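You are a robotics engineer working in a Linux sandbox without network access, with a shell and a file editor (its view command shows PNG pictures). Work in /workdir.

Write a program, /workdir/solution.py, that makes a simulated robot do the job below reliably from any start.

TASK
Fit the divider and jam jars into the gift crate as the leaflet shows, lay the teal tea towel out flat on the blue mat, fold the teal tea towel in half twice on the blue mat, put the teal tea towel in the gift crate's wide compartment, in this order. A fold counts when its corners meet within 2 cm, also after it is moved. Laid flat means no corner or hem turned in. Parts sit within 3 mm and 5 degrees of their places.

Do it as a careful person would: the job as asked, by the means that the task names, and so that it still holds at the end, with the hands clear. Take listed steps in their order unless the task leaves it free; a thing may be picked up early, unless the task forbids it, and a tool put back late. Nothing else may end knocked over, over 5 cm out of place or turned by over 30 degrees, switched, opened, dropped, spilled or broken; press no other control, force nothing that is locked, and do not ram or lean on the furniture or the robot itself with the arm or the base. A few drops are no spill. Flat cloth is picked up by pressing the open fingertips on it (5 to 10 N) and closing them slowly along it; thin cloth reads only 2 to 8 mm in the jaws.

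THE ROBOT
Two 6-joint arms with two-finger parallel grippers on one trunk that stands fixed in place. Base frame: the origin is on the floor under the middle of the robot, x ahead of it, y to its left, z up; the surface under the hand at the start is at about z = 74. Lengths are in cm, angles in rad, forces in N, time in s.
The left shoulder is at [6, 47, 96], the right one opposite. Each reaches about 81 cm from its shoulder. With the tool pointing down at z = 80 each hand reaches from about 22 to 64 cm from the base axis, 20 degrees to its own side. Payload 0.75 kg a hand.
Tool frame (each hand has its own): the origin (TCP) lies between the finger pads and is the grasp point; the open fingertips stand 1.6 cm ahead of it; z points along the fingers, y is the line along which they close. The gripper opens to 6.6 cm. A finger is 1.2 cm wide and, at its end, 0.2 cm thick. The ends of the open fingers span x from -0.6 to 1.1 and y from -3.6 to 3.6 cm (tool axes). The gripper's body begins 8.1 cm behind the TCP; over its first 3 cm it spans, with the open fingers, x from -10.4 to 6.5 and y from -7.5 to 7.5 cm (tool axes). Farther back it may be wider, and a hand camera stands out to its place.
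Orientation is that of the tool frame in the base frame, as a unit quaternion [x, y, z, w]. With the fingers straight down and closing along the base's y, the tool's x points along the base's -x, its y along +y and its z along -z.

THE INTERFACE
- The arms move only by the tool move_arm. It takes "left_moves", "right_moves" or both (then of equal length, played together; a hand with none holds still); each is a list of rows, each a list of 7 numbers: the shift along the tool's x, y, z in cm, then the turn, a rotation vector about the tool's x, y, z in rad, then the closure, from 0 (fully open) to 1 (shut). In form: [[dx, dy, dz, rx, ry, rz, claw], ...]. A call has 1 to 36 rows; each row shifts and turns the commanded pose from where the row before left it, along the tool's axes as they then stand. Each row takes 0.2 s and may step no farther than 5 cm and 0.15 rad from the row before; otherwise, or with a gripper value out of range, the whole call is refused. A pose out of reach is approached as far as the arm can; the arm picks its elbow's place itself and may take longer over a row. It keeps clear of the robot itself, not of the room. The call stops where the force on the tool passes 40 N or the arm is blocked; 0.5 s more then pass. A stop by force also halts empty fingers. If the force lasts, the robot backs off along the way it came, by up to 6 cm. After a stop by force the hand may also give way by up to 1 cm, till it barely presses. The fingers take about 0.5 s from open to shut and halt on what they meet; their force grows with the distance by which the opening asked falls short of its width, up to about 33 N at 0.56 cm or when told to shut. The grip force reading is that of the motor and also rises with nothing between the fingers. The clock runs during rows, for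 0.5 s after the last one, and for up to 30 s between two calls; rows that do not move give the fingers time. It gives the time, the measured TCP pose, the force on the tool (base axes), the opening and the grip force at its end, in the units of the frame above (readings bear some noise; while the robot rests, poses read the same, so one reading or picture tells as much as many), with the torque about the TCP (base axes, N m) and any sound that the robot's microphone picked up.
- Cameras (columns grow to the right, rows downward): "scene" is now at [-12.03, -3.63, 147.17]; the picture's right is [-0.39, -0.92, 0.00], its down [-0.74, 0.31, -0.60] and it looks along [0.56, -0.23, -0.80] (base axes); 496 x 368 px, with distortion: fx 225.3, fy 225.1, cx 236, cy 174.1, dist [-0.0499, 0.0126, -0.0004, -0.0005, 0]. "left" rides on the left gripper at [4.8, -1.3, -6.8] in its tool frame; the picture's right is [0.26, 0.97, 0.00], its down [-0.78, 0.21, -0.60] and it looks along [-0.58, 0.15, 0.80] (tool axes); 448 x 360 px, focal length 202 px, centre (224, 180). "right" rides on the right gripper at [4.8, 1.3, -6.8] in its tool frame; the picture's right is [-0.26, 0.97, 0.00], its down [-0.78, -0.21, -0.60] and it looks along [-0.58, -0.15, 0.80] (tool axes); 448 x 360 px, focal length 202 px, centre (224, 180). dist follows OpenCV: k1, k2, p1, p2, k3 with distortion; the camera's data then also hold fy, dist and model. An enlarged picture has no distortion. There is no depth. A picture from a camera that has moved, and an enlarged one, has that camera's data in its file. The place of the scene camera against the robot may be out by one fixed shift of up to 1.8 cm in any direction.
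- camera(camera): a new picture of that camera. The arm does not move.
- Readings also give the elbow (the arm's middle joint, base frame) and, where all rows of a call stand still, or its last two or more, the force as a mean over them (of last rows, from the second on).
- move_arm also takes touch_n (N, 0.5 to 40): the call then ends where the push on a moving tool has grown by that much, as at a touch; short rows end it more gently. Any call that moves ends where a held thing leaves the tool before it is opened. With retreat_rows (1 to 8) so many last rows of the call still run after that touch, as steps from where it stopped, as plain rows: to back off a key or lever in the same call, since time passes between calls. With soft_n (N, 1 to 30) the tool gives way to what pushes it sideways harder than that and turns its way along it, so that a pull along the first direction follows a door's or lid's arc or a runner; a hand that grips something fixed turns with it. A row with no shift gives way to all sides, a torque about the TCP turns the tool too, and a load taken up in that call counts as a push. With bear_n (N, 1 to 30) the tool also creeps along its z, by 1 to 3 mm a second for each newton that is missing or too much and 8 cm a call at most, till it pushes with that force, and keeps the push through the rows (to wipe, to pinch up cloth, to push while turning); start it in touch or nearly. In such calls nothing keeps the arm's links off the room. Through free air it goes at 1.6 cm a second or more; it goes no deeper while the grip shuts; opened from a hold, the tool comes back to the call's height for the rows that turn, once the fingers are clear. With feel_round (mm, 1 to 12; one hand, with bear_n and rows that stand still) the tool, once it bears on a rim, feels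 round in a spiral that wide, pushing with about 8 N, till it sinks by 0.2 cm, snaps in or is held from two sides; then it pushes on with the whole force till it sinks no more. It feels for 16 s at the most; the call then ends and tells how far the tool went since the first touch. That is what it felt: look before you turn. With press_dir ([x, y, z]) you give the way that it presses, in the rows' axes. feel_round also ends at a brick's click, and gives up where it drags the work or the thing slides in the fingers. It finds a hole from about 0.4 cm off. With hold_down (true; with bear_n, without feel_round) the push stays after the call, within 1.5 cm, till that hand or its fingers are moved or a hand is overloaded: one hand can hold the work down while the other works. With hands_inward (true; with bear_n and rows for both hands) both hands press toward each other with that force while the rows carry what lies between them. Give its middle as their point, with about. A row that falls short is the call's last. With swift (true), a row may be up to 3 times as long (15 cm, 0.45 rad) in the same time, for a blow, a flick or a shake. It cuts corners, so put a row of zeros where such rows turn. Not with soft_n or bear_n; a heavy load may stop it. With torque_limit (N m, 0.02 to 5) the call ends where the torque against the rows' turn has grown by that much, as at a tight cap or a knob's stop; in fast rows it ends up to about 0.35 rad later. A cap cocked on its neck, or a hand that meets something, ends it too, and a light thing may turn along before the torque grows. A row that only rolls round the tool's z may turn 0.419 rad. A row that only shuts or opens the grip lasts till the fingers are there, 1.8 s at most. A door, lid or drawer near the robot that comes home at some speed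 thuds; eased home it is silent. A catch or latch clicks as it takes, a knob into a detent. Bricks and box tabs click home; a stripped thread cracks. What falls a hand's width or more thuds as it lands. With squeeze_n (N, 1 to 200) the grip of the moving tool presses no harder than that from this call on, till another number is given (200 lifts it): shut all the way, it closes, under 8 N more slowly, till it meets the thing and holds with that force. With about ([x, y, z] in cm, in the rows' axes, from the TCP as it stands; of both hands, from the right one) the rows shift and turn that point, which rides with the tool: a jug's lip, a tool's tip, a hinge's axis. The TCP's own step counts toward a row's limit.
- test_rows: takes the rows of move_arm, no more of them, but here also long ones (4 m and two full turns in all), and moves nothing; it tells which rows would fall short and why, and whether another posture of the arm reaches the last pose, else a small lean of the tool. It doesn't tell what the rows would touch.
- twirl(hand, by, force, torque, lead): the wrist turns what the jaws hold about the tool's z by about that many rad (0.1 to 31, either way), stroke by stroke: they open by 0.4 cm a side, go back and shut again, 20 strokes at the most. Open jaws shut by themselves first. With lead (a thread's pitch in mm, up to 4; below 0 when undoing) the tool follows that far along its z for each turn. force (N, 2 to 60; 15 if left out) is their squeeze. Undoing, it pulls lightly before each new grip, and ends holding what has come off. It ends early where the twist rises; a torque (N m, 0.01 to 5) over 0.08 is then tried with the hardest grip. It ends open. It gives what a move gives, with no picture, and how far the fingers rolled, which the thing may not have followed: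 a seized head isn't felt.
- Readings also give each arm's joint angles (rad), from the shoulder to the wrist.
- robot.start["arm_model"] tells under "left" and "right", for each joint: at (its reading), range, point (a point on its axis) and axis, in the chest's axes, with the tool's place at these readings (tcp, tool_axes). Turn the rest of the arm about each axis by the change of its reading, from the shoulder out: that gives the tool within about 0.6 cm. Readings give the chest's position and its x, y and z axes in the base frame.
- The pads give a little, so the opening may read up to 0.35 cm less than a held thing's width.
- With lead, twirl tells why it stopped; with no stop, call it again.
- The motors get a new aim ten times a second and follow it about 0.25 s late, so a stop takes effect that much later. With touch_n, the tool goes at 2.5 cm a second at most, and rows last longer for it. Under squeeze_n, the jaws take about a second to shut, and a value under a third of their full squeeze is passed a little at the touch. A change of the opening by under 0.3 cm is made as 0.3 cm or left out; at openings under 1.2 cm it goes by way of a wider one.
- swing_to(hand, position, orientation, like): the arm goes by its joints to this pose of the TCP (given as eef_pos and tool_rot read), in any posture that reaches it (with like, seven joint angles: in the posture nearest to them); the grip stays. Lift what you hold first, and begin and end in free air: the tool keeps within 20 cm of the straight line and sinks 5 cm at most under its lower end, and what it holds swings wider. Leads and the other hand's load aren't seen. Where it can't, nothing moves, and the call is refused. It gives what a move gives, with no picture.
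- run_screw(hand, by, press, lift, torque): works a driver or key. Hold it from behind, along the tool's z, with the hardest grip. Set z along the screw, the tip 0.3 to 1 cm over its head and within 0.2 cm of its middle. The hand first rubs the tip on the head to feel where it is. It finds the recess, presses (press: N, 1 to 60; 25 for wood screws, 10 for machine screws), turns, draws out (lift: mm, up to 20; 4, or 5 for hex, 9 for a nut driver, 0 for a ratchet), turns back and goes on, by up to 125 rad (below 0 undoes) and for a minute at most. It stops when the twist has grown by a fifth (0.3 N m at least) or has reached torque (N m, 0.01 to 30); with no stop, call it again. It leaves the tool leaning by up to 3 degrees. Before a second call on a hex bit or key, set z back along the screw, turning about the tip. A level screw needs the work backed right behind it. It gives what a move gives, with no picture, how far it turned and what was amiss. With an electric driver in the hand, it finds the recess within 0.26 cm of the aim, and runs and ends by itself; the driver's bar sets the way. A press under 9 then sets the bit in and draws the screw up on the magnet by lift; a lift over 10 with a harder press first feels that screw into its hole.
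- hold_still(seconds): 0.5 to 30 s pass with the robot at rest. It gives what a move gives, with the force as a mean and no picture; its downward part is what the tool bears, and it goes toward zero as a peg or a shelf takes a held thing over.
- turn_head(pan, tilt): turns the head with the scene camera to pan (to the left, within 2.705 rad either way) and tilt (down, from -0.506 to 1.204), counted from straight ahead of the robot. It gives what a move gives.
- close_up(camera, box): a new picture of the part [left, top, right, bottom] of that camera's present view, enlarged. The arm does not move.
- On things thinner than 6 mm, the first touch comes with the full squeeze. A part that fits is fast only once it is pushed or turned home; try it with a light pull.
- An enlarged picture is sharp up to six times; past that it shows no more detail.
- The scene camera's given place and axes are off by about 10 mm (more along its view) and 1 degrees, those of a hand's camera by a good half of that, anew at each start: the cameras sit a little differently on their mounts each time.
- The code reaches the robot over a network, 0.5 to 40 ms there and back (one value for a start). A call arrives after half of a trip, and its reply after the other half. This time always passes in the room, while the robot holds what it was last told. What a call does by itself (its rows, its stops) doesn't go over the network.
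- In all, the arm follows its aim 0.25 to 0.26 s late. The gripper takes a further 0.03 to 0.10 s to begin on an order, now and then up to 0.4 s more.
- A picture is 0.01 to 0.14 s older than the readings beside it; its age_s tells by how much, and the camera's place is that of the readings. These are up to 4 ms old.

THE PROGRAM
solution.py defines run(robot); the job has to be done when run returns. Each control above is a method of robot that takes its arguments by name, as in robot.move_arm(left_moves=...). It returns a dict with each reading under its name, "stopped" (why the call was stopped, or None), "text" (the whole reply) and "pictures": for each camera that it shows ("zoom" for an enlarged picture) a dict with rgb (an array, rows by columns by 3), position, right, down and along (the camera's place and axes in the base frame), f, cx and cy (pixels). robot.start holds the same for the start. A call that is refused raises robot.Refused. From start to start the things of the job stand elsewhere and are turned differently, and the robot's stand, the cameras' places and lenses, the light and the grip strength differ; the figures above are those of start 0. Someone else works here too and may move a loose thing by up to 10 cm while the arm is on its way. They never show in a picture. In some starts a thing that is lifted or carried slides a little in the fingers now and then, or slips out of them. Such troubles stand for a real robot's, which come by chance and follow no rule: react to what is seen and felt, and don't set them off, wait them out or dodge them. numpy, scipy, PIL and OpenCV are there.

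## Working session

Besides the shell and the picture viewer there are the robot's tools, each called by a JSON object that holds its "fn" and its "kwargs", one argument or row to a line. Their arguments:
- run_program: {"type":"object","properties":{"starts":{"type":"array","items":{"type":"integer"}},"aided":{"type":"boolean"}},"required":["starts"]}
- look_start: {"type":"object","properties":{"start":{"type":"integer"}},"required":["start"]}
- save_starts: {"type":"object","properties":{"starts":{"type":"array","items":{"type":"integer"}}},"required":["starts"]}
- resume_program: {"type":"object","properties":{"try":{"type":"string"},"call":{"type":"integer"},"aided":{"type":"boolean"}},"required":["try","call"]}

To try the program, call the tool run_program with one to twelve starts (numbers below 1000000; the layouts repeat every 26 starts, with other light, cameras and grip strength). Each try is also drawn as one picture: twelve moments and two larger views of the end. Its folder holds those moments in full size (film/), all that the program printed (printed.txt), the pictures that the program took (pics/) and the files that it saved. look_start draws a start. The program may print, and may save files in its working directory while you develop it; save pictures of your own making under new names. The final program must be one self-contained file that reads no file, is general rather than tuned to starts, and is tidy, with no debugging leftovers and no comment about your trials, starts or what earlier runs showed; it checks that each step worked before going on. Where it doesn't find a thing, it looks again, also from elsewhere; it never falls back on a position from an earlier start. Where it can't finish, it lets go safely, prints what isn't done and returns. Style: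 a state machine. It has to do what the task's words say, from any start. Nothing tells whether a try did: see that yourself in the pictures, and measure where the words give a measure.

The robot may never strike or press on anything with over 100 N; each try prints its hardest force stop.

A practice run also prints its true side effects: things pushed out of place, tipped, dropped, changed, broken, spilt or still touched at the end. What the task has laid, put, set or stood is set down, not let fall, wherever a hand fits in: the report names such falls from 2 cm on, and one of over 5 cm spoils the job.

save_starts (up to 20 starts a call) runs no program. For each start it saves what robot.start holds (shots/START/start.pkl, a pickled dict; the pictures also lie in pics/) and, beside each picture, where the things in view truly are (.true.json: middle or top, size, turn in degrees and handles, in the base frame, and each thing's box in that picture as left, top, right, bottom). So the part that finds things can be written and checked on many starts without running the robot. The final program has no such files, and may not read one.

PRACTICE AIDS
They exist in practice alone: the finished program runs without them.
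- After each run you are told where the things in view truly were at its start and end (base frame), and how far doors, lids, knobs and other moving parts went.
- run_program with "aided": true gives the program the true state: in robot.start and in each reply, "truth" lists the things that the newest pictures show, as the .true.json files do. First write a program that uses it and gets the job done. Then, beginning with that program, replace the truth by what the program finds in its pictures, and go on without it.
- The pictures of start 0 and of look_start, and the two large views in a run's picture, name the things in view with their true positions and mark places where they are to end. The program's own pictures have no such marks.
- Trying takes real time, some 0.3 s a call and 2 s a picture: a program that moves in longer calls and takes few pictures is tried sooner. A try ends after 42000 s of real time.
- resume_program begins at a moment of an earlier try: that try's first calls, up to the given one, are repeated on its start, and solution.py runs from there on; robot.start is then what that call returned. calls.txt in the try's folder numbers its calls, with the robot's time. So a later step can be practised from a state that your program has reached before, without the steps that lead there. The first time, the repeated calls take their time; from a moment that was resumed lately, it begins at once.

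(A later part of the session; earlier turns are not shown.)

```bash
cd /workdir && ls && ls src dev && wc -l src/*.py && cat dev/mk.sh && cat src/90_main.py
```

```text
__pycache__
dev
pics
runs
shots
solution.py
src
start0
tmp
dev:
ba1.py
ba2.py
both.sh
calls.py
cl.py
cl_old.py
cl_old2.py
core_old.py
cv.py
dv.py
e1.py
e10.py
e11.py
e12.py
e13.py
e14.py
e15.py
e16.py
e17.py
e18.py
e19.py
e2.py
e20.py
e21.py
e22.py
e23.py
e24.py
e25.py
e26.py
e27.py
e28.py
e29.py
e3.py
e30.py
e31.py
e32.py
e33.py
e34.py
e35.py
e36.py
e37.py
e38.py
e39.py
e4.py
e40.py
e41.py
e42.py
e43.py
e44.py
e45.py
e46.py
e47.py
e48.py
e49.py
e5.py
e50.py
e51.py
e52.py
e53.py
e54.py
e55.py
e56.py
e57.py
e58.py
e59.py
e6.py
e60.py
e61.py
e62.py
e63.py
e64.py
e65.py
e66.py
e67.py
e68.py
e69.py
e7.py
e70.py
e8.py
e9.py
ed.py
exlib.py
f2.sh
f3.sh
f4.py
fr.py
full.py
g1.py
g2.py
g3.py
hs.py
hs2.py
hv.py
k1.py
kin0.py
last.sh
lay.py
logwrap.py
m.py
m2.py
mk.sh
off.py
p1.py
p2.py
r1.py
res.py
rib.py
rp.py
s.sh
showlog.py
sp.py
sum.sh
tv.py
tw.py
txt.py
u1.py
u2.py
u3.py
util.py

src:
10_core.py
20_vision.py
30_rig.py
40_crate_vision.py
50_packer.py
60_towel_vision.py
70_folder.py
90_main.py
  348 src/10_core.py
  160 src/20_vision.py
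  110 src/30_rig.py
  254 src/40_crate_vision.py
  273 src/50_packer.py
  168 src/60_towel_vision.py
  506 src/70_folder.py
  138 src/90_main.py
 1957 total
#!/bin/bash
# mk.sh eN [extra files]
cd /workdir; e=$1; shift; cat src/[0-9]*.py dev/logwrap.py "$@" dev/$e.py > solution.py


# ---------------------------------------------------------------- the job

STEPS = ("fit the divider", "fit the jars", "lay the towel out flat", "fold the towel", "fold the towel again",
         "put the towel in the crate")

# state: (how often it may be entered, the state that follows when it runs into trouble)
STATES = {"set_up": (3, "set_up"),
          "leaflet": (3, "leaflet"),
          "check_crate": (24, "check_crate"),
          "place_divider": (8, "check_crate"),
          "place_jars": (12, "check_crate"),
          "check_towel": (36, "check_towel"),
          "spread": (9, "check_towel"),
          "smooth": (8, "check_towel"),
          "first_fold": (3, "check_towel"),
          "second_fold": (4, "check_towel"),
          "put_away": (4, "check_towel"),
          "check_packed": (3, "check_packed")}


class Job(Folder):
    """The state machine. The checking states look at what has been done so far and name the step that is due."""

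    def __init__(self, robot):
        super().__init__(robot)
        self.visits, self.done, self.smoothings = dict.fromkeys(STATES, 0), 0, 0

    def due(self, done, state):
        self.done = done
        return state

    def set_up(self):
        self.park(opening=FULL_OPENING)
        self.aim_head((-0.05, -0.15, 0.05)[self.visits["set_up"] - 1])
        for arm in self.arms:
            self.calibrate(arm)
            self.park(arm)
        self.recentre()
        return "leaflet"

    def leaflet(self):
        self.read_plan()
        return "check_crate"

    def check_crate(self):
        self.survey_crate()
        if self.divider is None:
            raise Retry("the divider is not in view")
        self.divider_fitted = abs(self.divider.p[0] - SLOT_X) < 0.4 and abs(self.divider.yaw) < 0.03
        if not self.divider_fitted:
            return self.due(0, "place_divider")
        if self.loose_jars():
            return self.due(1, "place_jars")
        return self.due(2, "check_towel")

    def place_divider(self):
        self.fit_divider()
        return "check_crate"

    def place_jars(self):
        for colour in self.loose_jars():
            if colour not in self.lids:
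                raise Retry(f"the {colour} jar is not in view")
            self.fit_jar(colour)
        return "check_crate"

    def check_towel(self):
        cloth = self.survey_towel()
        if self.done >= 4 and cloth.is_folded(2):
            return self.due(5, "put_away")
        if self.done >= 3 and cloth.is_folded(1):
            return self.due(4, "second_fold")
        if cloth.is_flat(short=0.8 + 0.3 * self.smoothings):
            return self.due(3, "first_fold")
        if self.smoothings < 2 and cloth.is_flat(short=4, uneven=4.5):
            return self.due(2, "smooth")
        if self.done >= 3: return None  # DBG
        return self.due(2, "spread")

    def spread(self):
        self.smoothings = 0
        self.spread_further()
        return "check_towel"

    def smooth(self):
        self.smoothings += 1
        self.pull_taut()
        return "check_towel"

    def first_fold(self):
        self.fold_lengthwise()
        return "check_towel"

    def second_fold(self):
        self.fold_crosswise()
        return "check_towel"

    def put_away(self):
        self.survey_crate()
        self.stow()
        return "check_packed"

    def check_packed(self):
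        self.park()
        self.survey_crate()
        stowed = self.search(self.shows_stowed_towel, self.crate.p[:2], (20, 20), (TABLE_Z, TABLE_Z + LID_TOP))
        dbg_crate(self)  # DBG
        return self.due(1 if self.loose_jars() else 6 if stowed else 5, None)

    def let_go_safely(self):
        if self.held:
            self.put_back()
        elif self.done >= 2:
            self.put_cloth_down()

    def work(self):
        state = "set_up"
        state = getattr(self, 'first_state', state)  # DBG
        while state and self.visits[state] < STATES[state][0]:
            dbg_state(self, state)  # DBG
            if state == getattr(self, 'until', 0): return  # DBG
            self.visits[state] += 1
            try:
                state = getattr(self, state)()
            except (Retry, self.robot.Refused) as trouble:
                print(f"{state}: {trouble}")
                dbg('RETRY', state, trouble)  # DBG
                if getattr(self, 'once', 0): return  # DBG
                self.let_go_safely()
                state = STATES[state][1]
        self.park(opening=FULL_OPENING)
        print("Not done: " + ", ".join(STEPS[self.done:]) if self.done < len(STEPS) else "Done.")


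def run(robot):
    Job(robot).work()
```

```bash
cd /workdir && cat src/10_core.py src/30_rig.py
```

```text
import itertools
import re

import cv2
import numpy as np
from scipy import ndimage
from scipy.optimize import least_squares, linear_sum_assignment
from scipy.spatial.transform import Rotation

TABLE_Z = 74.0
UP = np.array([0.0, 0.0, 1.0])


class Retry(Exception):
    """A step did not work; the state machine decides what to try next."""


def first_that_works(plan, options):
    for option in options[:-1]:
        try:
            return plan(option)
        except Retry:
            pass
    return plan(options[-1])


# ---------------------------------------------------------------- geometry

def unit(v):
    v = np.asarray(v, float)
    return v / (np.linalg.norm(v, axis=-1, keepdims=True) + 1e-12)


def dist(a, b):
    return float(np.linalg.norm(np.subtract(a, b)))


def wrap(angle):
    return (angle + np.pi) % (2 * np.pi) - np.pi


def heading(v):
    return float(np.arctan2(v[1], v[0]))


def along(angle):
    return np.array([np.cos(angle), np.sin(angle)])


def across(v):
    return np.array([-v[1], v[0]])


def at(xy, z):
    xy = np.asarray(xy, float)[..., :2]
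    return np.concatenate([xy, np.broadcast_to(z, xy.shape[:-1])[..., None]], axis=-1)


def turn(rotvec):
    return Rotation.from_rotvec(rotvec).as_matrix()


def rotvec_of(matrix):
    return Rotation.from_matrix(matrix).as_rotvec()


def rot_y(angle):
    c, s = np.cos(angle), np.sin(angle)
    return np.array([[c, 0, s], [0, 1, 0], [-s, 0, c]])


def rot_z(angle):
    c, s = np.cos(angle), np.sin(angle)
    return np.array([[c, -s, 0], [s, c, 0], [0, 0, 1]])


def pointing_down(yaw, lean=(0.0, 0.0)):
    """Tool axes with the hand camera facing `yaw`; the fingertips lean toward the vector `lean` by its length."""
    return turn([lean[1], -lean[0], 0.0]) @ rot_z(yaw) @ np.diag([-1.0, 1.0, -1.0])


class Pose:
    """A rigid frame: origin p and axes R (columns)."""

    def __init__(self, p=(0.0, 0.0, 0.0), R=np.eye(3)):
        self.p, self.R = np.array(p, float), np.array(R, float)

    def __matmul__(self, other):
        return Pose(self.p + self.R @ other.p, self.R @ other.R)

    def __call__(self, points):
        return np.asarray(points, float) @ self.R.T + self.p

    def inv(self):
        return Pose(-self.R.T @ self.p, self.R.T)

    def shifted(self, by):
        return Pose(self.p + by, self.R)

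    def raised(self, height):
        return self.shifted(height * UP)

    def nudged(self, x):
        """This frame turned by x[:3] and shifted by x[3:], both in its own axes."""
        return self @ Pose(x[3:], turn(x[:3]))

    def offset_from(self, other):
        d = other.inv() @ self
        return np.r_[rotvec_of(d.R), d.p]

    @property
    def yaw(self):
        return heading(self.R[:, 0])


# ---------------------------------------------------------------- arms

UPPER_ARM = np.array([5.955, 0.0, 30.0])
FOREARM, HAND_LENGTH = 30.0, 19.97
FINGERTIP = 1.5
FULL_OPENING = 6.6
JOINT_LOW = np.array([-2.9, -1.7, 0.50, -2.0, 0.15, -3.0])
JOINT_HIGH = np.array([2.9, 1.18, 3.0, 2.0, 2.14, 3.0])
JOINT_FRICTION = np.array([0.0025, 0.019, 0.007, 0.0025, 0.004, 0.0035])
JOINT_SAG = np.array([0.0, -0.025, -0.005, 0.0, 0.0, 0.0])
MAX_LEAN = 0.7
MAX_ROWS = 36


class Arm:
    """Kinematics and state of one arm. Its joints trail the command by sag and friction, which it learns and leads."""

    def __init__(self, side, start):
        self.side = side
        model = start["arm_model"][side]
        self.shoulder = np.add(start["chest position"], model["point"][1])
        mirror = np.sign(model["axis"][0][2])
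        self.signs = np.array([mirror, 1, 1, mirror, 1, mirror])
        self.claw, self.adrift = 0.0, False
        self.offsets, self.base, self.mount = np.zeros(6), np.zeros(3), None
        self.read(start)
        self.goal = self.command = self.reading
        self.way, self.lag = np.zeros(6), np.c_[JOINT_SAG, JOINT_FRICTION]
        self.doubt = np.array([np.diag([0.01, 0.3 * f]) ** 2 for f in JOINT_FRICTION])

    def forward(self, q):
        upper = rot_z(q[0]) @ rot_y(q[1])
        fore = upper @ rot_y(q[2])
        R = fore @ rot_z(q[3]) @ rot_y(q[4]) @ rot_z(q[5])
        return Pose(self.shoulder + self.base + upper @ UPPER_ARM + FOREARM * fore[:, 2] + HAND_LENGTH * R[:, 2], R)

    def inverse(self, pose):
        w = pose.p - HAND_LENGTH * pose.R[:, 2] - self.shoulder - self.base
        upper, crank = np.linalg.norm(UPPER_ARM), np.arctan2(UPPER_ARM[0], UPPER_ARM[2])
        bend = np.arccos(np.clip((w @ w - upper ** 2 - FOREARM ** 2) / (2 * upper * FOREARM), -1, 1))
        lift = np.arctan2(np.hypot(w[0], w[1]), w[2]) - np.arctan2(FOREARM * np.sin(bend),
                                                                   upper + FOREARM * np.cos(bend))
        q = [heading(w), lift - crank, bend + crank]
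        m = (rot_z(q[0]) @ rot_y(q[1] + q[2])).T @ pose.R
        return np.array(q + [np.arctan2(m[1, 2], m[0, 2]), np.arccos(np.clip(m[2, 2], -1, 1)),
                             np.arctan2(m[2, 1], -m[2, 0])])

    def margin(self, pose):
        """How far (rad) the nearest joint stays from its end at this pose; below zero it is out of reach."""
        q = self.inverse(pose) - self.offsets
        return float(np.minimum(q - JOINT_LOW, JOINT_HIGH - q).min())

    def true_pose(self, q, reading):
        """Where the tool is at these motor readings, once the joints' offsets are allowed for."""
        return self.forward(q + self.offsets).shifted(reading.p - self.forward(q).p + self.base)

    def read(self, reply):
        self.q = np.delete(reply[self.side + "_joint angles"], 2) * self.signs
        self.reading = Pose(reply[self.side + "_eef_pos"], self.forward(self.q).R)
        self.pose = self.true_pose(self.q, self.reading)
        self.width = reply[self.side + "_width"]
        self.force = np.array(reply[self.side + "_ft_force"])

    @property
    def tip(self):
        return self.pose([0.0, 0.0, FINGERTIP])

    @property
    def yaw(self):
        return heading(-self.pose.R[:, 0])

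    def reach(self, tip, yaw, lean=(0.0, 0.0), level=False, margin=0.03):
        """The pose with the fingertips at `tip`, leaning outward as far as the reach needs (None if it is too far).

        With `level` it leans only about the closing line, so that both fingertips stay at one height."""
        way = unit(np.subtract(tip, self.shoulder)[:2])
        if level:
            way = along(yaw) * np.sign(along(yaw) @ way)
        for more in np.arange(0.0, MAX_LEAN, 0.02):
            R = pointing_down(yaw, more * way + lean)
            pose = Pose(tip - FINGERTIP * R[:, 2], R)
            if self.margin(pose) > margin and self.inverse(pose)[2] > np.interp(more, [0, 0.35, 0.6], [1.1, 1.0, 0.6]):
                return pose
        return None

    def within_reach(self, pose):
        """This pose or, if the arm cannot take it, one that leans differently about the fingertips."""
        return pose if self.margin(pose) > 0 else self.reach(pose(FINGERTIP * UP), heading(-pose.R[:, 0])) or pose

    def loads(self):
        """The factors on each joint's sag and friction at the goal; the shoulder's grow with the reach."""
        factors = np.c_[np.ones(6), self.way]
        extension = dist(self.goal([0, 0, -12])[:2], self.shoulder[:2]) / 50
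        factors[1] *= [extension, 0.3 + 0.7 * extension]
        return factors

    def learn_lag(self):
        """After a move through free air: a Kalman update of each joint's sag and friction from what it fell short by."""
        h = self.loads()
        ph = np.einsum("jab,jb->ja", self.doubt, h)
        gain = ph / (np.sum(ph * h, axis=1) + 0.002 ** 2)[:, None]
        self.lag = self.lag + gain * (self.inverse(self.goal) - self.inverse(self.pose))[:, None]
        self.doubt = self.doubt - gain[:, :, None] * ph[:, None]

    def line(self, a, b, count):
        """Poses on the straight line from a to b, turning the way the joints would."""
        qa, qb = self.inverse(a), self.inverse(b)
        return [Pose(a.p + t * (b.p - a.p), self.forward(qa + t * (qb - qa)).R)
                for t in np.arange(1, count + 1) / count]

    def steps(self, a, b, step):
        spin = np.abs(self.inverse(b) - self.inverse(a))
        angle = max(np.linalg.norm(rotvec_of(a.R.T @ b.R)), spin[5] - spin[0])
        return max(1, int(np.ceil(max(dist(a.p, b.p) / step, angle / min(0.11, 0.06 * step)))))

    def commands(self, poses):
        """The commands under which the tool passes through these poses."""
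        commands, q = [], self.inverse(self.pose)
        self.doubt = self.doubt + np.diag([0.0015 + 0.0002 * dist(self.pose.p, poses[-1].p), 0.0]) ** 2
        for self.goal in poses:
            need = self.inverse(self.goal) - q
            self.way = np.where(np.abs(need) > 0.001, np.sign(need), self.way)
            q = q + need
            commands.append(self.forward(q - self.offsets + np.sum(self.lag * self.loads(), axis=1)).shifted(-self.base))
        return commands

    def rows(self, commands, claws):
        """Gives (row, command after it) for each row that it takes to pass through these commands."""
        rows, here = [], self.command
        for there, claw in zip(commands, claws):
            x = there.offset_from(here)
            parts = int(max(np.linalg.norm(x[:3]) / 0.149, np.linalg.norm(x[3:]) / 4.95)) + 1
            for k in range(parts):
                row = [*turn(-x[:3] * k / parts) @ x[3:] / parts, *x[:3] / parts, claw]
                rows.append(([float(v) for v in row], here.nudged(x * (k + 1) / parts)))
            here = there
        return rows


def claw_for(opening):
    return float(np.clip(1 - opening / FULL_OPENING, 0, 1))


class Body:
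    """The robot's two arms and head."""

    def __init__(self, robot):
        self.robot = robot
        self.left, self.right = Arm("left", robot.start), Arm("right", robot.start)
        self.arms = (self.left, self.right)
        self.reply = robot.start

    def note(self, reply):
        self.reply = reply
        for arm in self.arms:
            arm.read(reply)
        return reply

    def send(self, rows, **options):
        """Plays {arm: rows}; gives the reason if that was stopped."""
        count = max(len(r) for r in rows.values())
        rows = {arm: r + [([0.0] * 6 + r[-1][0][6:], r[-1][1])] * (count - len(r)) for arm, r in rows.items()}
        done = 0
        while done < count:
            part = {arm: r[done:done + MAX_ROWS] for arm, r in rows.items()}
            reply = self.note(self.robot.move_arm(**{arm.side + "_moves": [row for row, _ in r]
                                                     for arm, r in part.items()}, **options))
            stopped, short = reply["stopped"], [arm for arm in rows if f"{arm.side} hand out of reach" in reply["text"]]
            row = re.search(r"row (\d+)", stopped or "")
            played = int(row.group(1)) if row else min(MAX_ROWS, count - done)
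            for arm, r in part.items():
                before = r[played - 2][1] if played > 1 else arm.command
                arm.claw, arm.command = r[played - 1][0][6], r[played - 1][1]
                if stopped:
                    way = unit(arm.command.p - before.p)
                    arm.command = arm.command.shifted(way * (way @ (arm.reading.p - arm.command.p)))
            if stopped: dbg('STOP', stopped[:110], [arm.width for arm in rows])  # DBG
            if short: dbg('STOP short (block)', re.findall('can: (.*)', reply['text']))  # DBG
            if short or stopped and "left the tool" not in stopped:
                for arm in rows:
                    arm.command, arm.adrift = arm.command if stopped else arm.commands([arm.pose])[0], True
                return stopped or "a pose was out of reach"
            done += played
        return None

    def move(self, routes, step=3.5, opening=None, free=True, **options):
        """Takes each arm of {arm: [poses]} through its poses on straight lines, all in step. A `free` move is to
        meet nothing; any other gives the reason if it was stopped."""
        paths = {arm: [] for arm in routes}
        last = {arm: arm.pose for arm in routes}
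        for goals in zip(*routes.values()):
            count = max(arm.steps(last[arm], goal, step) for arm, goal in zip(routes, goals))
            for arm, goal in zip(routes, goals):
                paths[arm] += arm.line(last[arm], goal, count)
                last[arm] = goal
        stopped = self.send({arm: arm.rows(arm.commands(path),
                                           itertools.repeat(arm.claw if opening is None else claw_for(opening)))
                             for arm, path in paths.items()}, **options)
        if free and stopped:
            raise Retry("a hand was held up on its way")
        for arm in routes:
            if free and not arm.adrift:
                arm.learn_lag()
        return stopped

    def go(self, arm, *poses, **options):
        return self.move({arm: poses}, **options)

    def grip(self, arms, opening, count=1, wait=0, **options):
        """Brings the fingers to this opening over `count` rows."""
        claws = {arm: [*np.linspace(arm.claw, claw_for(opening), count + 1)[1:], *[claw_for(opening)] * wait]
                 for arm in arms}
        return self.send({arm: arm.rows([arm.command] * len(c), c) for arm, c in claws.items()}, **options)

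    def press(self, arm, force, shifts, openings, **options):
        """Bears down with this force while the tool passes through the shifts and the fingers through the openings."""
        start = arm.command
        rows = arm.rows([start.shifted(shift) for shift in shifts], [claw_for(w) for w in openings])
        return self.send({arm: rows}, bear_n=force, press_dir=(start.R.T @ -UP).tolist(), **options)

    def jump(self, arm, goal):
        """Commands a nearby pose outright, so that the command is known again after a press or a stop."""
        command = arm.commands([goal])[0]
        try:
            self.note(self.robot.swing_to(hand=arm.side, position=command.p.tolist(),
                                          orientation=Rotation.from_matrix(command.R).as_quat().tolist()))
        except self.robot.Refused:
            dbg('STOP swing refused (block)')  # DBG
            arm.command, arm.adrift = arm.commands([arm.pose])[0], True
            self.go(arm, goal, free=False)
        else:
            arm.command, arm.adrift = command, False
            arm.learn_lag()


# ---------------------------------------------------------------- the robot with its cameras

FINGER = np.array([[-0.7, 0.0, 1.7], [1.0, 0.0, 1.7], [-0.7, 0.4, 1.7], [1.6, 0.0, -3], [1.6, 4.0, -3],
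                   [-1.5, 0.0, -5.5], [-1.5, 1.0, -8], [-1.5, 6, -8], [1.6, 0.0, -5.5], [1.6, 5, -5.5]])

TRUNK_FRONT, TRUNK_TOP = 18.3, 83.5


class Rig(Body):
    """The robot in a frame that is tied to the mat; the head stays still once the mat is found."""

    def __init__(self, robot):
        super().__init__(robot)
        self.mat = self.scene = None

    def park(self, *arms, opening=None):
        def route(arm):
            side = np.sign(arm.shoulder[1])
            return [arm.reach(at(arm.tip, max(arm.tip[2], TABLE_Z + 14)), arm.yaw) or arm.pose,
                    arm.reach(np.array([30.0, 58.0 * side, TABLE_Z + 30]), 0.45 * side)]

        first_that_works(lambda step: self.move({arm: route(arm) for arm in arms or self.arms}, step, opening), (3.5, 2.0, 1.5))
        for arm in arms or self.arms:
            if arm.adrift:
                self.jump(arm, arm.goal)

    def look(self, arm):
        view = View(self.robot.camera(camera=arm.side)["pictures"][arm.side], arm.mount and arm.pose @ arm.mount)
        for side in (-1, 1):
            view.hide(arm.pose((FINGER + [0, arm.width / 2, 0]) * [1, side, 1]))
        return view

    def survey(self, centre, half, z=(TABLE_Z, TABLE_Z)):
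        """An enlarged scene picture of the box over centre ± half."""
        corners = np.array([at(np.add(centre, np.multiply(half, s)), h)
                            for s in ((-1, -1), (-1, 1), (1, 1), (1, -1)) for h in z])
        pixels = self.scene.project(corners)
        middle, size = (pixels.max(axis=0) + pixels.min(axis=0)) / 2, np.array(self.scene.rgb.shape[1::-1])
        half_box = size * min(0.5, (np.ptp(pixels, axis=0) / size).max() / 2)
        middle = np.clip(middle, half_box, size - half_box)
        box = [int(v) for v in (*middle - half_box, *middle + half_box)]
        view = View(self.robot.close_up(camera="scene", box=box)["pictures"]["zoom"], self.scene.pose)
        view.hide(np.array([[x, y, TRUNK_TOP] for x in (0, TRUNK_FRONT) for y in (-65, 65)]))
        return view

    def look_over(self, arm, xy):
        """A picture of the table around this place from high in the hand, which is then parked again."""
        way, far = unit(xy - arm.shoulder[:2]), dist(xy, arm.shoulder[:2])
        out = np.clip(far - 8, 25, 45)
        self.go(arm, arm.reach(at(arm.shoulder[:2] + out * way, TABLE_Z + 25), heading(way),
                               way * np.interp(far - out, [8, 25], [-0.25, 0])), opening=FULL_OPENING)
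        view = self.look(arm)
        self.park(arm)
        return view

    def search(self, find, centre, half, z=(TABLE_Z, TABLE_Z)):
        """What `find` makes of a picture of this box from the head or, if that is nothing, of one from either hand."""
        found = find(self.survey(centre, half, z))
        for arm in (self.right, self.left):
            found = found or find(self.look_over(arm, centre))
        return found

    def aim_head(self, pan):
        """Turns the head to the table, finds the mat and calibrates the scene camera on it."""
        self.note(self.robot.turn_head(pan=pan, tilt=0.9))
        self.scene = View(self.robot.camera(camera="scene")["pictures"]["scene"])
        mat = find_mat(self.scene)
        view = None if mat is None else self.survey(mat, MAT_HALF + 3)
        pose = view and fit_grid(view, mat)
        if pose is None:
            raise Retry("the mat is not in view")
        view.pose = pose
        self.mat = mat + mat_cell([view], mat)
        self.scene.pose = pose

    def calibrate(self, arm):
        """Finds the arm's joint offsets and its camera's mount from views of the mat in several postures."""
        side = np.sign(arm.shoulder[1])
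        spots = [(-20, 4, 28, 0.8, 0.0), (-8, 2, 20, 0.0, 0.0), (-2, 0, 14, 0.7, 0.0), (4, 0, 10, 1.5, 0.15),
                 (-10, -6, 13, 2.6, 0.0), (6, 2, 12, 0.6, -0.2), (-10, -4, 9, -0.3, 0.2), (-6, -4, 14, -1.1, 0.0),
                 (-2, 0, 10, -1.9, -0.15)]
        shots, views = [], []
        for x, y, height, roll, lean in spots:
            xy = self.mat + [x, y - (10 if side < 0 else 0)]
            way = unit(xy - arm.shoulder[:2])
            xy = arm.shoulder[:2] + way * min(dist(xy, arm.shoulder[:2]), 63.0)
            self.go(arm, arm.reach(at(xy, TABLE_Z + height), heading(way) + side * roll, lean * across(way)),
                    opening=FULL_OPENING)
            view = self.look(arm)
            view.pose = fit_grid(view, self.mat)
            if view.pose:
                views.append(view)
                shots.append((arm.q, arm.reading, view.pose))
                misfit = fit_arm(arm, arm.reading.inv() @ view.given, shots)
                self.note(self.reply)
        if len(shots) < 4 or misfit > 1.5:
            raise Retry(f"the {arm.side} hand could not be calibrated")
        arm.base = arm.base + at(-mat_cell(views, self.mat), 0)
        self.note(self.reply)
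        dbg('cal', len(shots), round(misfit, 2))  # DBG

    def recentre(self):
        """Moves the frame from the mat's roughly known place to where the arms' own readings put it."""
        shift = at(np.mean([arm.base for arm in self.arms], axis=0), 0)
        self.mat, self.scene.pose = self.mat - shift[:2], self.scene.pose.shifted(-shift)
        for arm in self.arms:
            arm.base, arm.goal = arm.base - shift, arm.goal.shifted(-shift)
        self.note(self.reply)
```

```bash
cd /workdir && sed -n 1,330p src/70_folder.py
```

```text
# ---------------------------------------------------------------- handling the towel

HAND_BODY = np.array([[x, side * y, z] for side in (-1, -0.5, 0, 0.5, 1) for x, y, z in (
    (-10.4, 4, -8.1), (-7, 4, -8.1), (-3, 7.5, -8.1), (3, 7.5, -8.1), (6.5, 2.5, -8.1), (5.5, 2.5, -6.0))])
EMPTY = 0.07
LEAFLET_FRONT = 65.0
EASY_REACH, FAR_REACH = 54.5, 63.0
LANDING = ((-1.5, 4.5), (0.5, 2.6), (0.4, 1.6), (0, 0.5))
STROKE_ROLL = 0.02
INSET = 6.0
SCOOP = ((1.3, 0.2, 0.25, 6), (3, 2, 0.6, 6), (3.2, 0.4, 0.7, 5.5), (3, 0.3, 0.8, 4.5))


def lean_of(pose):
    return float(np.arccos(np.clip(-pose.R[2, 2], -1, 1)))


def lowest_edge(pose):
    """Where along the tool's x the fingertips bear on the mat."""
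    return float(np.interp(pose.R[2, 0], [-0.06, 0.06], [1.1, -0.6]))


def routes_of(stops):
    """Turns a series of {arm: pose} into {arm: poses}."""
    stops = list(stops)
    return {arm: [stop[arm] for stop in stops] for arm in stops[0]}


class CornerGrip:
    """A way to pinch a corner. The outer fingertip starts at `start` from its tip and sweeps along `inward`, which
    is a mix of the corner's two edges."""

    def __init__(self, arm, corner, mix, side):
        self.arm, self.tip, self.inward = arm, corner.p, unit(mix @ corner.sides)
        self.start, self.bite = (1.7 - 0.7 * np.array(mix)) @ corner.sides, 4.0 if all(mix) else 4.5
        self.yaw = heading(self.inward) + side * np.pi / 2
        self.cost = None

    def spot(self, tip, spin):
        return tip + rot_z(spin)[:2, :2] @ (self.start + self.bite * self.inward)


class Folder(Packer):
    """Spreads and folds the towel. Heights are those of the fingertips over the mat."""

    def __init__(self, robot):
        super().__init__(robot)
        self.cloth = self.fetched = None

    # -- looking

    def survey_towel(self):
        self.park()
        centre, half = np.array([47.0, -5.0]), np.array([30.0, 60.0])
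        self.cloth = self.search(lambda view: find_cloth(view, self.mat, centre, half), centre, half)
        if self.cloth is None:
            raise Retry("the towel is not in view")
        self.sight_cloth(*self.cloth.surroundings())
        return self.cloth

    def sight_cloth(self, centre, half):
        cloth = find_cloth(self.survey(centre, half), self.mat, centre, half)
        if cloth is None:
            raise Retry("the towel is not where it was")
        self.cloth = cloth

    def teal_on_mat(self, points):
        """Which points of a raster on the mat show teal."""
        low, high = points.min(axis=(0, 1)), points.max(axis=(0, 1))
        return teal_at(self.survey((low + high) / 2, np.maximum((high - low) / 2, 12)), at(points, CLOTH_Z))

    def check_unmoved(self):
        outside = ndimage.distance_transform_edt(~self.cloth.mask & ~self.cloth.teal) * Cloth.PITCH > 0.8
        strayed = np.sum(opened(self.teal_on_mat(self.cloth.points), 2) & outside) * Cloth.PITCH ** 2
        dbg('  strayed %.1f' % strayed)  # DBG
        if strayed > 8:
            raise Retry("the towel is not where it was")

    # -- poses

    def is_clear(self, pose):
        """Whether the gripper's body stays off the trunk, the crate with its jars, and the leaflet behind the mat."""
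        body = pose(HAND_BODY)
        x, y, height = (self.crate.inv()(body)).T
        crate_top = np.select([np.abs(x - POCKETS[0, 0]) < LID_RADIUS + 1, np.abs(x - SLOT_X) < 2],
                              [LID_TOP, DIVIDER_TOP], CRATE_RIM)
        return not np.any((body[:, 0] < TRUNK_FRONT + 1) & (body[:, 2] < TRUNK_TOP + 0.8)
                          | (body[:, 0] > LEAFLET_FRONT + 0.4 * height) & (body[:, 1] < 21)
                          | (np.abs(x) < CRATE_HALF[0] + 1) & (np.abs(y) < CRATE_HALF[1] + 1) & (height < crate_top + 0.8))

    def tool(self, arm, xy, height, yaw, lean=(0.0, 0.0), level=False):
        """The pose that has the fingertips at this place, pitched about the closing line if something is in its way."""
        for pitch in sorted(np.linspace(-0.25, 0.25, 11), key=abs):
            pose = arm.reach(at(xy, CLOTH_Z + height), yaw, lean + pitch * along(yaw), level, 0.08 if height < 1 else 0.03)
            if pose and self.is_clear(pose):
                return pose.raised(-lowest_edge(pose) * pose.R[2, 0])
        raise Retry("the towel is out of reach")

    def blade(self, arm, xy, height, inward, roll, width):
        """The pose, rolled back from `inward`, that has the lower fingertip at this place."""
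        tip = at(xy, CLOTH_Z + height) + at(inward * np.cos(roll), np.sin(roll)) * width / 2
        yaw = heading(across(inward) * np.sign(across(inward)[0]))
        for lean in np.arange(0, 0.5, 0.02):
            R = turn(np.cross(at(inward, 0), UP) * roll) @ pointing_down(yaw, lean * along(yaw))
            pose = Pose(tip - FINGERTIP * R[:, 2], R)
            if arm.margin(pose) > 0.04 and arm.inverse(pose)[2] > 0.9 and self.is_clear(pose):
                return pose.raised(-lowest_edge(pose) * R[2, 0])
        raise Retry("the towel is out of reach")

    def held_corner(self, grip, tip, height, spin):
        """The tool's pose with the pinched corner's tip over `tip`, turned by `spin` from how it lay."""
        return self.tool(grip.arm, grip.spot(tip, spin), height, grip.yaw + spin, level=height < 3)

    def corner_grips(self, arm, corner, stops, mixes):
        """The grips that can pinch the corner and take it through the stops (tip, height, spin), the best first."""
        stops, options = [(corner.p, 0, 0), *stops], []
        for (rank, mix), side in itertools.product(enumerate(mixes), (-1, 1)):
            grip = CornerGrip(arm, corner, mix, side)
            try:
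                first = self.held_corner(grip, *stops[0])
                grip.start = grip.start - 0.6 * lowest_edge(first) * first.R[:2, 0]
                poses = [self.held_corner(grip, *stop) for stop in stops]
            except Retry:
                continue
            rolls = np.array([arm.inverse(pose)[5] for pose in poses])
            if lean_of(poses[0]) < 0.6 and np.all(np.abs(np.diff(rolls + [spin for *_, spin in stops])) < np.pi):
                grip.cost = 0.4 * rank + lean_of(poses[0]) + 0.5 * lean_of(poses[-1]) + 0.01 * np.abs(rolls).max()
                options.append(grip)
        return sorted(options, key=lambda grip: grip.cost)

    # -- gripping

    def stroke(self, stops, openings, force, leave=1.5 * UP):
        """Presses the fingertips on the cloth and takes them through the stops ({arm: pose}) and their openings."""
        first, rows, wait = stops[0], {}, 7
        self.move({arm: [pose.raised(9), pose.raised(3)] for arm, pose in first.items()}, opening=openings[0])
        if not any(EMPTY < arm.width < 1.2 for arm in self.arms):
            self.check_unmoved()
        self.move({arm: [pose.raised(0.9)] for arm, pose in first.items()}, step=1.0)
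        for arm, poses in routes_of([first] * wait + stops).items():
            lead = first[arm].R.T @ arm.command.R
            rows[arm] = arm.rows([Pose(arm.command.p + pose.p - first[arm].p, pose.R @ lead) for pose in poses],
                                 map(claw_for, [openings[0]] * wait + list(openings)))
        self.send(rows, bear_n=force, press_dir=np.mean([arm.command.R.T @ -UP for arm in rows], axis=0).tolist())
        for arm, pose in stops[-1].items():
            dbg('pinch', arm.side, arm.width, arm.pose.p - pose.p, 'lean %.2f' % lean_of(first[arm]))  # DBG
            self.jump(arm, pose.shifted(leave))
            dbg_hand(self, arm)  # DBG

    def wipe(self, pulls):
        """Slides the cloth over the mat under the fingertips; `pulls` is {arm: (spot, shift)}."""
        self.stroke([{arm: self.tool(arm, spot + t * shift, 0, heading(spot - arm.shoulder[:2]), level=True)
                      for arm, (spot, shift) in pulls.items()} for t in np.linspace(0, 1, 14)], [1.5] * 14, 3)

    def close_on(self, poses_at, opening, force):
        """Shuts the fingers slowly along the cloth; poses_at gives {arm: pose} for an opening."""
        openings = opening * np.r_[np.linspace(1, 0, 15), 0, 0]
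        self.stroke([poses_at(width) for width in openings], openings, force)

    def pinch(self, grip):
        """The inner fingertip stays put, a hair higher than the outer one, which sweeps the corner toward it."""
        meeting = self.held_corner(grip, grip.tip, 0, 0)

        def poses_at(width):
            roll = 0.05 / max(width, 1.5)
            R = turn(np.cross(at(grip.inward, 0), UP) * roll) @ meeting.R
            return {grip.arm: Pose(meeting(FINGERTIP * UP) + at(-grip.inward, roll) * width / 2 - FINGERTIP * R[:, 2], R)}

        self.close_on(poses_at, grip.bite, 5)
        return grip.arm.width > EMPTY

    def pinch_corner(self, grip):
        """A pinch that misses may shift the corner, so it is looked for again before a wider one."""
        for grip.bite in grip.bite + np.array([0, 1.5, 0.7]):
            if self.pinch(grip):
                break
            self.park(grip.arm)
            self.sight_cloth(*self.cloth.surroundings())
            grip.tip = self.cloth.corner_near(grip.tip).p
        self.check_cloth(grip.arm)

    def pin(self, arm, spot, away):
        """Holds the cloth down with the shut fingers, the hand leaning back toward `away` and its own shoulder."""
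        leans = [-0.8 * unit(away + share * unit(arm.shoulder[:2] - spot)) for share in (0, 0.5, 1, 2, 10)]
        axes = [pointing_down(heading(across(lean) * np.sign(across(lean)[0])), lean) for lean in leans]
        for spot in spot + np.outer(np.arange(0, 7), away):
            pose = max((Pose(at(spot, CLOTH_Z) - FINGERTIP * R[:, 2], R) for R in axes), key=lambda p: min(arm.margin(p), 0.3))
            if arm.margin(pose) > 0.02:
                break
        else:
            raise Retry("the towel is out of reach")
        self.go(arm, pose.shifted(at(8 * away, 9)), pose.raised(3), opening=0)
        self.go(arm, pose.raised(1.2), step=0.6)
        self.press(arm, 3, np.zeros((8, 3)), [0] * 8, hold_down=True)
        dbg('pinch pin', arm.tip - at(spot, TABLE_Z), 'margin %.2f' % arm.margin(pose))  # DBG

    def unpin(self, arm, away):
        self.go(arm, arm.pose.raised(3), arm.pose.shifted(at(15 * away, 12)), step=1.5, free=False)
        self.jump(arm, arm.pose)
        self.park(arm)

    def take_hems(self, arm, helper, near, far, inward, bite):
        """Scoops the lower finger under all layers of the folded towel's end, next to the crease at the corner `far`,
        where they stand highest, slides it toward the free corners and shuts. The helper pins the towel meanwhile."""
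        nearward, aside = unit(near - far), dist(near, far) - INSET

        def pose(aside, depth, height, roll, width):
            return self.blade(arm, far + depth * inward + aside * nearward, height, inward, roll, width)

        def sweep(*keys):
            keys = [*np.concatenate([np.linspace(a, b, 7)[1:] for a, b in zip(keys, keys[1:])]), keys[-1]]
            self.send({arm: arm.rows(arm.commands([pose(*key) for key in keys]), [claw_for(key[-1]) for key in keys])})

        scoop, ready = [(1.5, *key) for key in SCOOP], (aside, bite, 0.3, 0.8, 4.5)
        self.stroke([{arm: pose(1.5, depth, 0, 0.25, 6)} for depth in np.linspace(-1.2, 1, 9)], [6] * 9, 2, at(0.3 * inward, 0.2))
        sweep(*scoop)
        dbg_hand(self, arm, 'scooped')  # DBG
        self.pin(helper, far + 8.5 * inward + 2.5 * nearward, inward)
        sweep(*np.linspace(scoop[-1], (aside, *SCOOP[-1]), 3), ready)
        sweep(ready, (aside, bite, 0.6, 0.8, 0))
        dbg('pinch', arm.width, arm.tip); dbg_hand(self, arm, 'shut'); dbg_towel(self, 'held', False)  # DBG
        self.unpin(helper, inward)
        self.check_cloth(arm)

    def check_cloth(self, *arms):
        if not all(EMPTY < arm.width < 1.2 for arm in arms):
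            raise Retry("the towel is not in the fingers")

    def draw(self, routes, step):
        """Moves the hands that hold the towel."""
        self.move(routes, step=step)
        self.check_cloth(*routes)

    def lift_end(self, arm, poses, corner, outward):
        """Lifts the gripped end of the folded towel; if a layer of its free corner stays on the mat, it is laid back."""
        start = arm.pose
        self.draw({arm: poses}, 1.5)
        patch = corner + plan_points((1.8, 2.5), (1, 1.5), 0.2) @ [-outward, along(0)]
        share = self.teal_on_mat(patch).mean()
        dbg('  behind %.2f' % share); dbg_towel(self, 'lifted', False); dbg_hand(self, arm)  # DBG
        if share > 0.48:
            self.draw({arm: [*poses[-2::-1], start]}, 1.0)
            self.slip_off([arm], outward, 5.5)
            raise Retry("the fingers missed a layer of the towel")

    def settle(self):
        """Lets the hanging cloth stop swinging."""
        self.note(self.robot.hold_still(seconds=1.5))
        dbg_towel(self, 'hang')  # DBG

    def slip_off(self, arms, way, length=4.0):
        """Opens the fingers with the lower one staying put, and draws that one out from under the cloth."""
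        shares, rows = np.linspace(0, 1, 6)[1:], {}
        for arm in arms:
            lift = arm.command.R[:, 1] * np.sign(arm.command.R[:, 1] @ at(-way, 1))
            rows[arm] = arm.rows([arm.command.shifted(1.25 * lift * t) for t in shares], map(claw_for, 2.5 * shares))
        self.send(rows)
        path = [at(out * way, up) for out, up in ((length - 1.5, 0.8), (length, 3), (length, 8))]
        self.move({arm: [arm.within_reach(arm.pose.shifted(shift)) for shift in path] for arm in arms}, step=1.0)

    def smooth_out(self, *grips):
        """Opens the fingers on the mat so that the outer ones stroke the pinched pleats flat and draw the hem taut."""
        shares = np.r_[np.zeros(6), np.linspace(0, 1, 13)[1:], 1]
        middle, rows = np.mean([grip.arm.tip for grip in grips], axis=0), {}
        for grip in grips:
            arm, opening = grip.arm, min(FULL_OPENING, grip.bite + 1.5)
            outward = -along(heading(grip.inward) + arm.yaw - grip.yaw)
            stroke = at(outward * (opening / 2 + 0.5) + 0.02 * (arm.tip - middle)[:2], 0)
            tilted = Pose(arm.command.p, turn(np.cross(UP, at(outward, 0)) * STROKE_ROLL) @ arm.command.R)
            rows[arm] = arm.rows([tilted.shifted(stroke * t) for t in shares], map(claw_for, opening * shares))
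        self.send(rows, bear_n=4)
        for arm in rows:
            self.jump(arm, arm.pose.raised(4))
            dbg_hand(self, arm)  # DBG

    def put_cloth_down(self):
        """Lowers whatever cloth the hands still hold onto the mat, and opens them."""
        arms, place = [arm for arm in self.arms if EMPTY < arm.width < 1.2], self.free_place()
        if arms:
            spots = {arm: np.clip(arm.tip[:2], place - (13, 15), place + (0, 22)) for arm in arms}
            self.move({arm: [arm.reach(at(xy, z), arm.yaw) or arm.pose for z in (arm.tip[2] + 1, CLOTH_Z + 1.2)]
                       for arm, xy in spots.items()}, step=1.5, free=False)
            self.grip(arms, 4, count=5)

    # -- spreading

    def slide_corner(self, arm, corner, goal):
        """Wipes a corner over the mat under the fingertips, which leaves no crease in it."""
        spin = wrap(heading(corner.p - goal) - heading(corner.inward))
        stops = [(corner.p + t * (goal - corner.p), 0, spin * t) for t in np.linspace(0, 1, 27)]
        grips = self.corner_grips(arm, corner, stops, [(1, 1)])
        if not grips:
            raise Retry("the towel is out of reach")
        grip, grip.bite, self.fetched = grips[0], 1.5, goal
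        self.stroke([{arm: self.held_corner(grip, *stop)} for stop in stops], [1.5] * len(stops), 4)
        self.go(arm, arm.pose.raised(4))

    def draw_nearer(self, arm, corner):
        """Wipes the cloth next to a corner that is out of reach toward the shoulder."""
        spots = self.cloth.points[ndimage.distance_transform_edt(self.cloth.mask) * Cloth.PITCH > 2]
        beyond = np.maximum(np.linalg.norm(spots - arm.shoulder[:2], axis=1) - FAR_REACH, 0)
        spot = spots[np.argmin(np.linalg.norm(spots - corner.p, axis=1) + 10 * beyond)]
        self.wipe({arm: (spot, unit(arm.shoulder[:2] - spot) * min(8, dist(corner.p, arm.shoulder[:2]) + 2 - FAR_REACH))})

    def lay_plans(self, first, second, place, way):
        """Grips and stops for lifting the towel by two corners and laying it down along x (`way` is 1) or back."""
        drop, start = TOWEL[1] - 5, np.clip(place[0] - way * TOWEL[1] / 2, 27, 57)
        end = place[0] + TOWEL[1] / 2 - 1.5 if way > 0 else min(place[0] - TOWEL[1] / 2 + 1.5, start - 29.5)
        chord, options = heading(second.p - first.p), []
        for corner, side in ((first, -1), (second, 1)):
            spin = wrap(way * np.pi / 2 - chord) + wrap(chord + np.pi / 2 + side * np.pi / 4 - heading(corner.inward))
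            y = place[1] + way * side * (TOWEL[0] / 2 + 0.2)
            lift = [(corner.p + t * ((start, y) - corner.p), height, t * spin)
                    for t, height in ((0.05, 8), (0.5, 22), (1, drop + 3))]
            lay = [((x, y), height, spin) for x, height in (
                (start, drop + 1.5), (start + way * 10, drop - 3), (end - way * 11, drop / 2),
                *((end + way * x, height) for x, height in LANDING))]
            grips = self.corner_grips(self.left if way * side > 0 else self.right, corner, lift + lay,
                                      [(0, 1)[::side], (1, 1)])
            options.append([(grip, lift, lay) for grip in grips])
        return sorted(itertools.product(*options), key=lambda plan: sum(grip.cost for grip, _, _ in plan))

    def has_room(self, plan):
        """Whether the grippers' bodies stay well apart while they pinch their corners."""
        first, second = (self.held_corner(grip, grip.tip, 0, 0)(np.r_[HAND_BODY, HAND_BODY - 6 * UP]) for grip, _, _ in plan)
        dbg('  test gap %.1f' % np.linalg.norm(first[:, None] - second, axis=-1).min())  # DBG
        return np.linalg.norm(first[:, None] - second, axis=-1).min() > 4.5
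```

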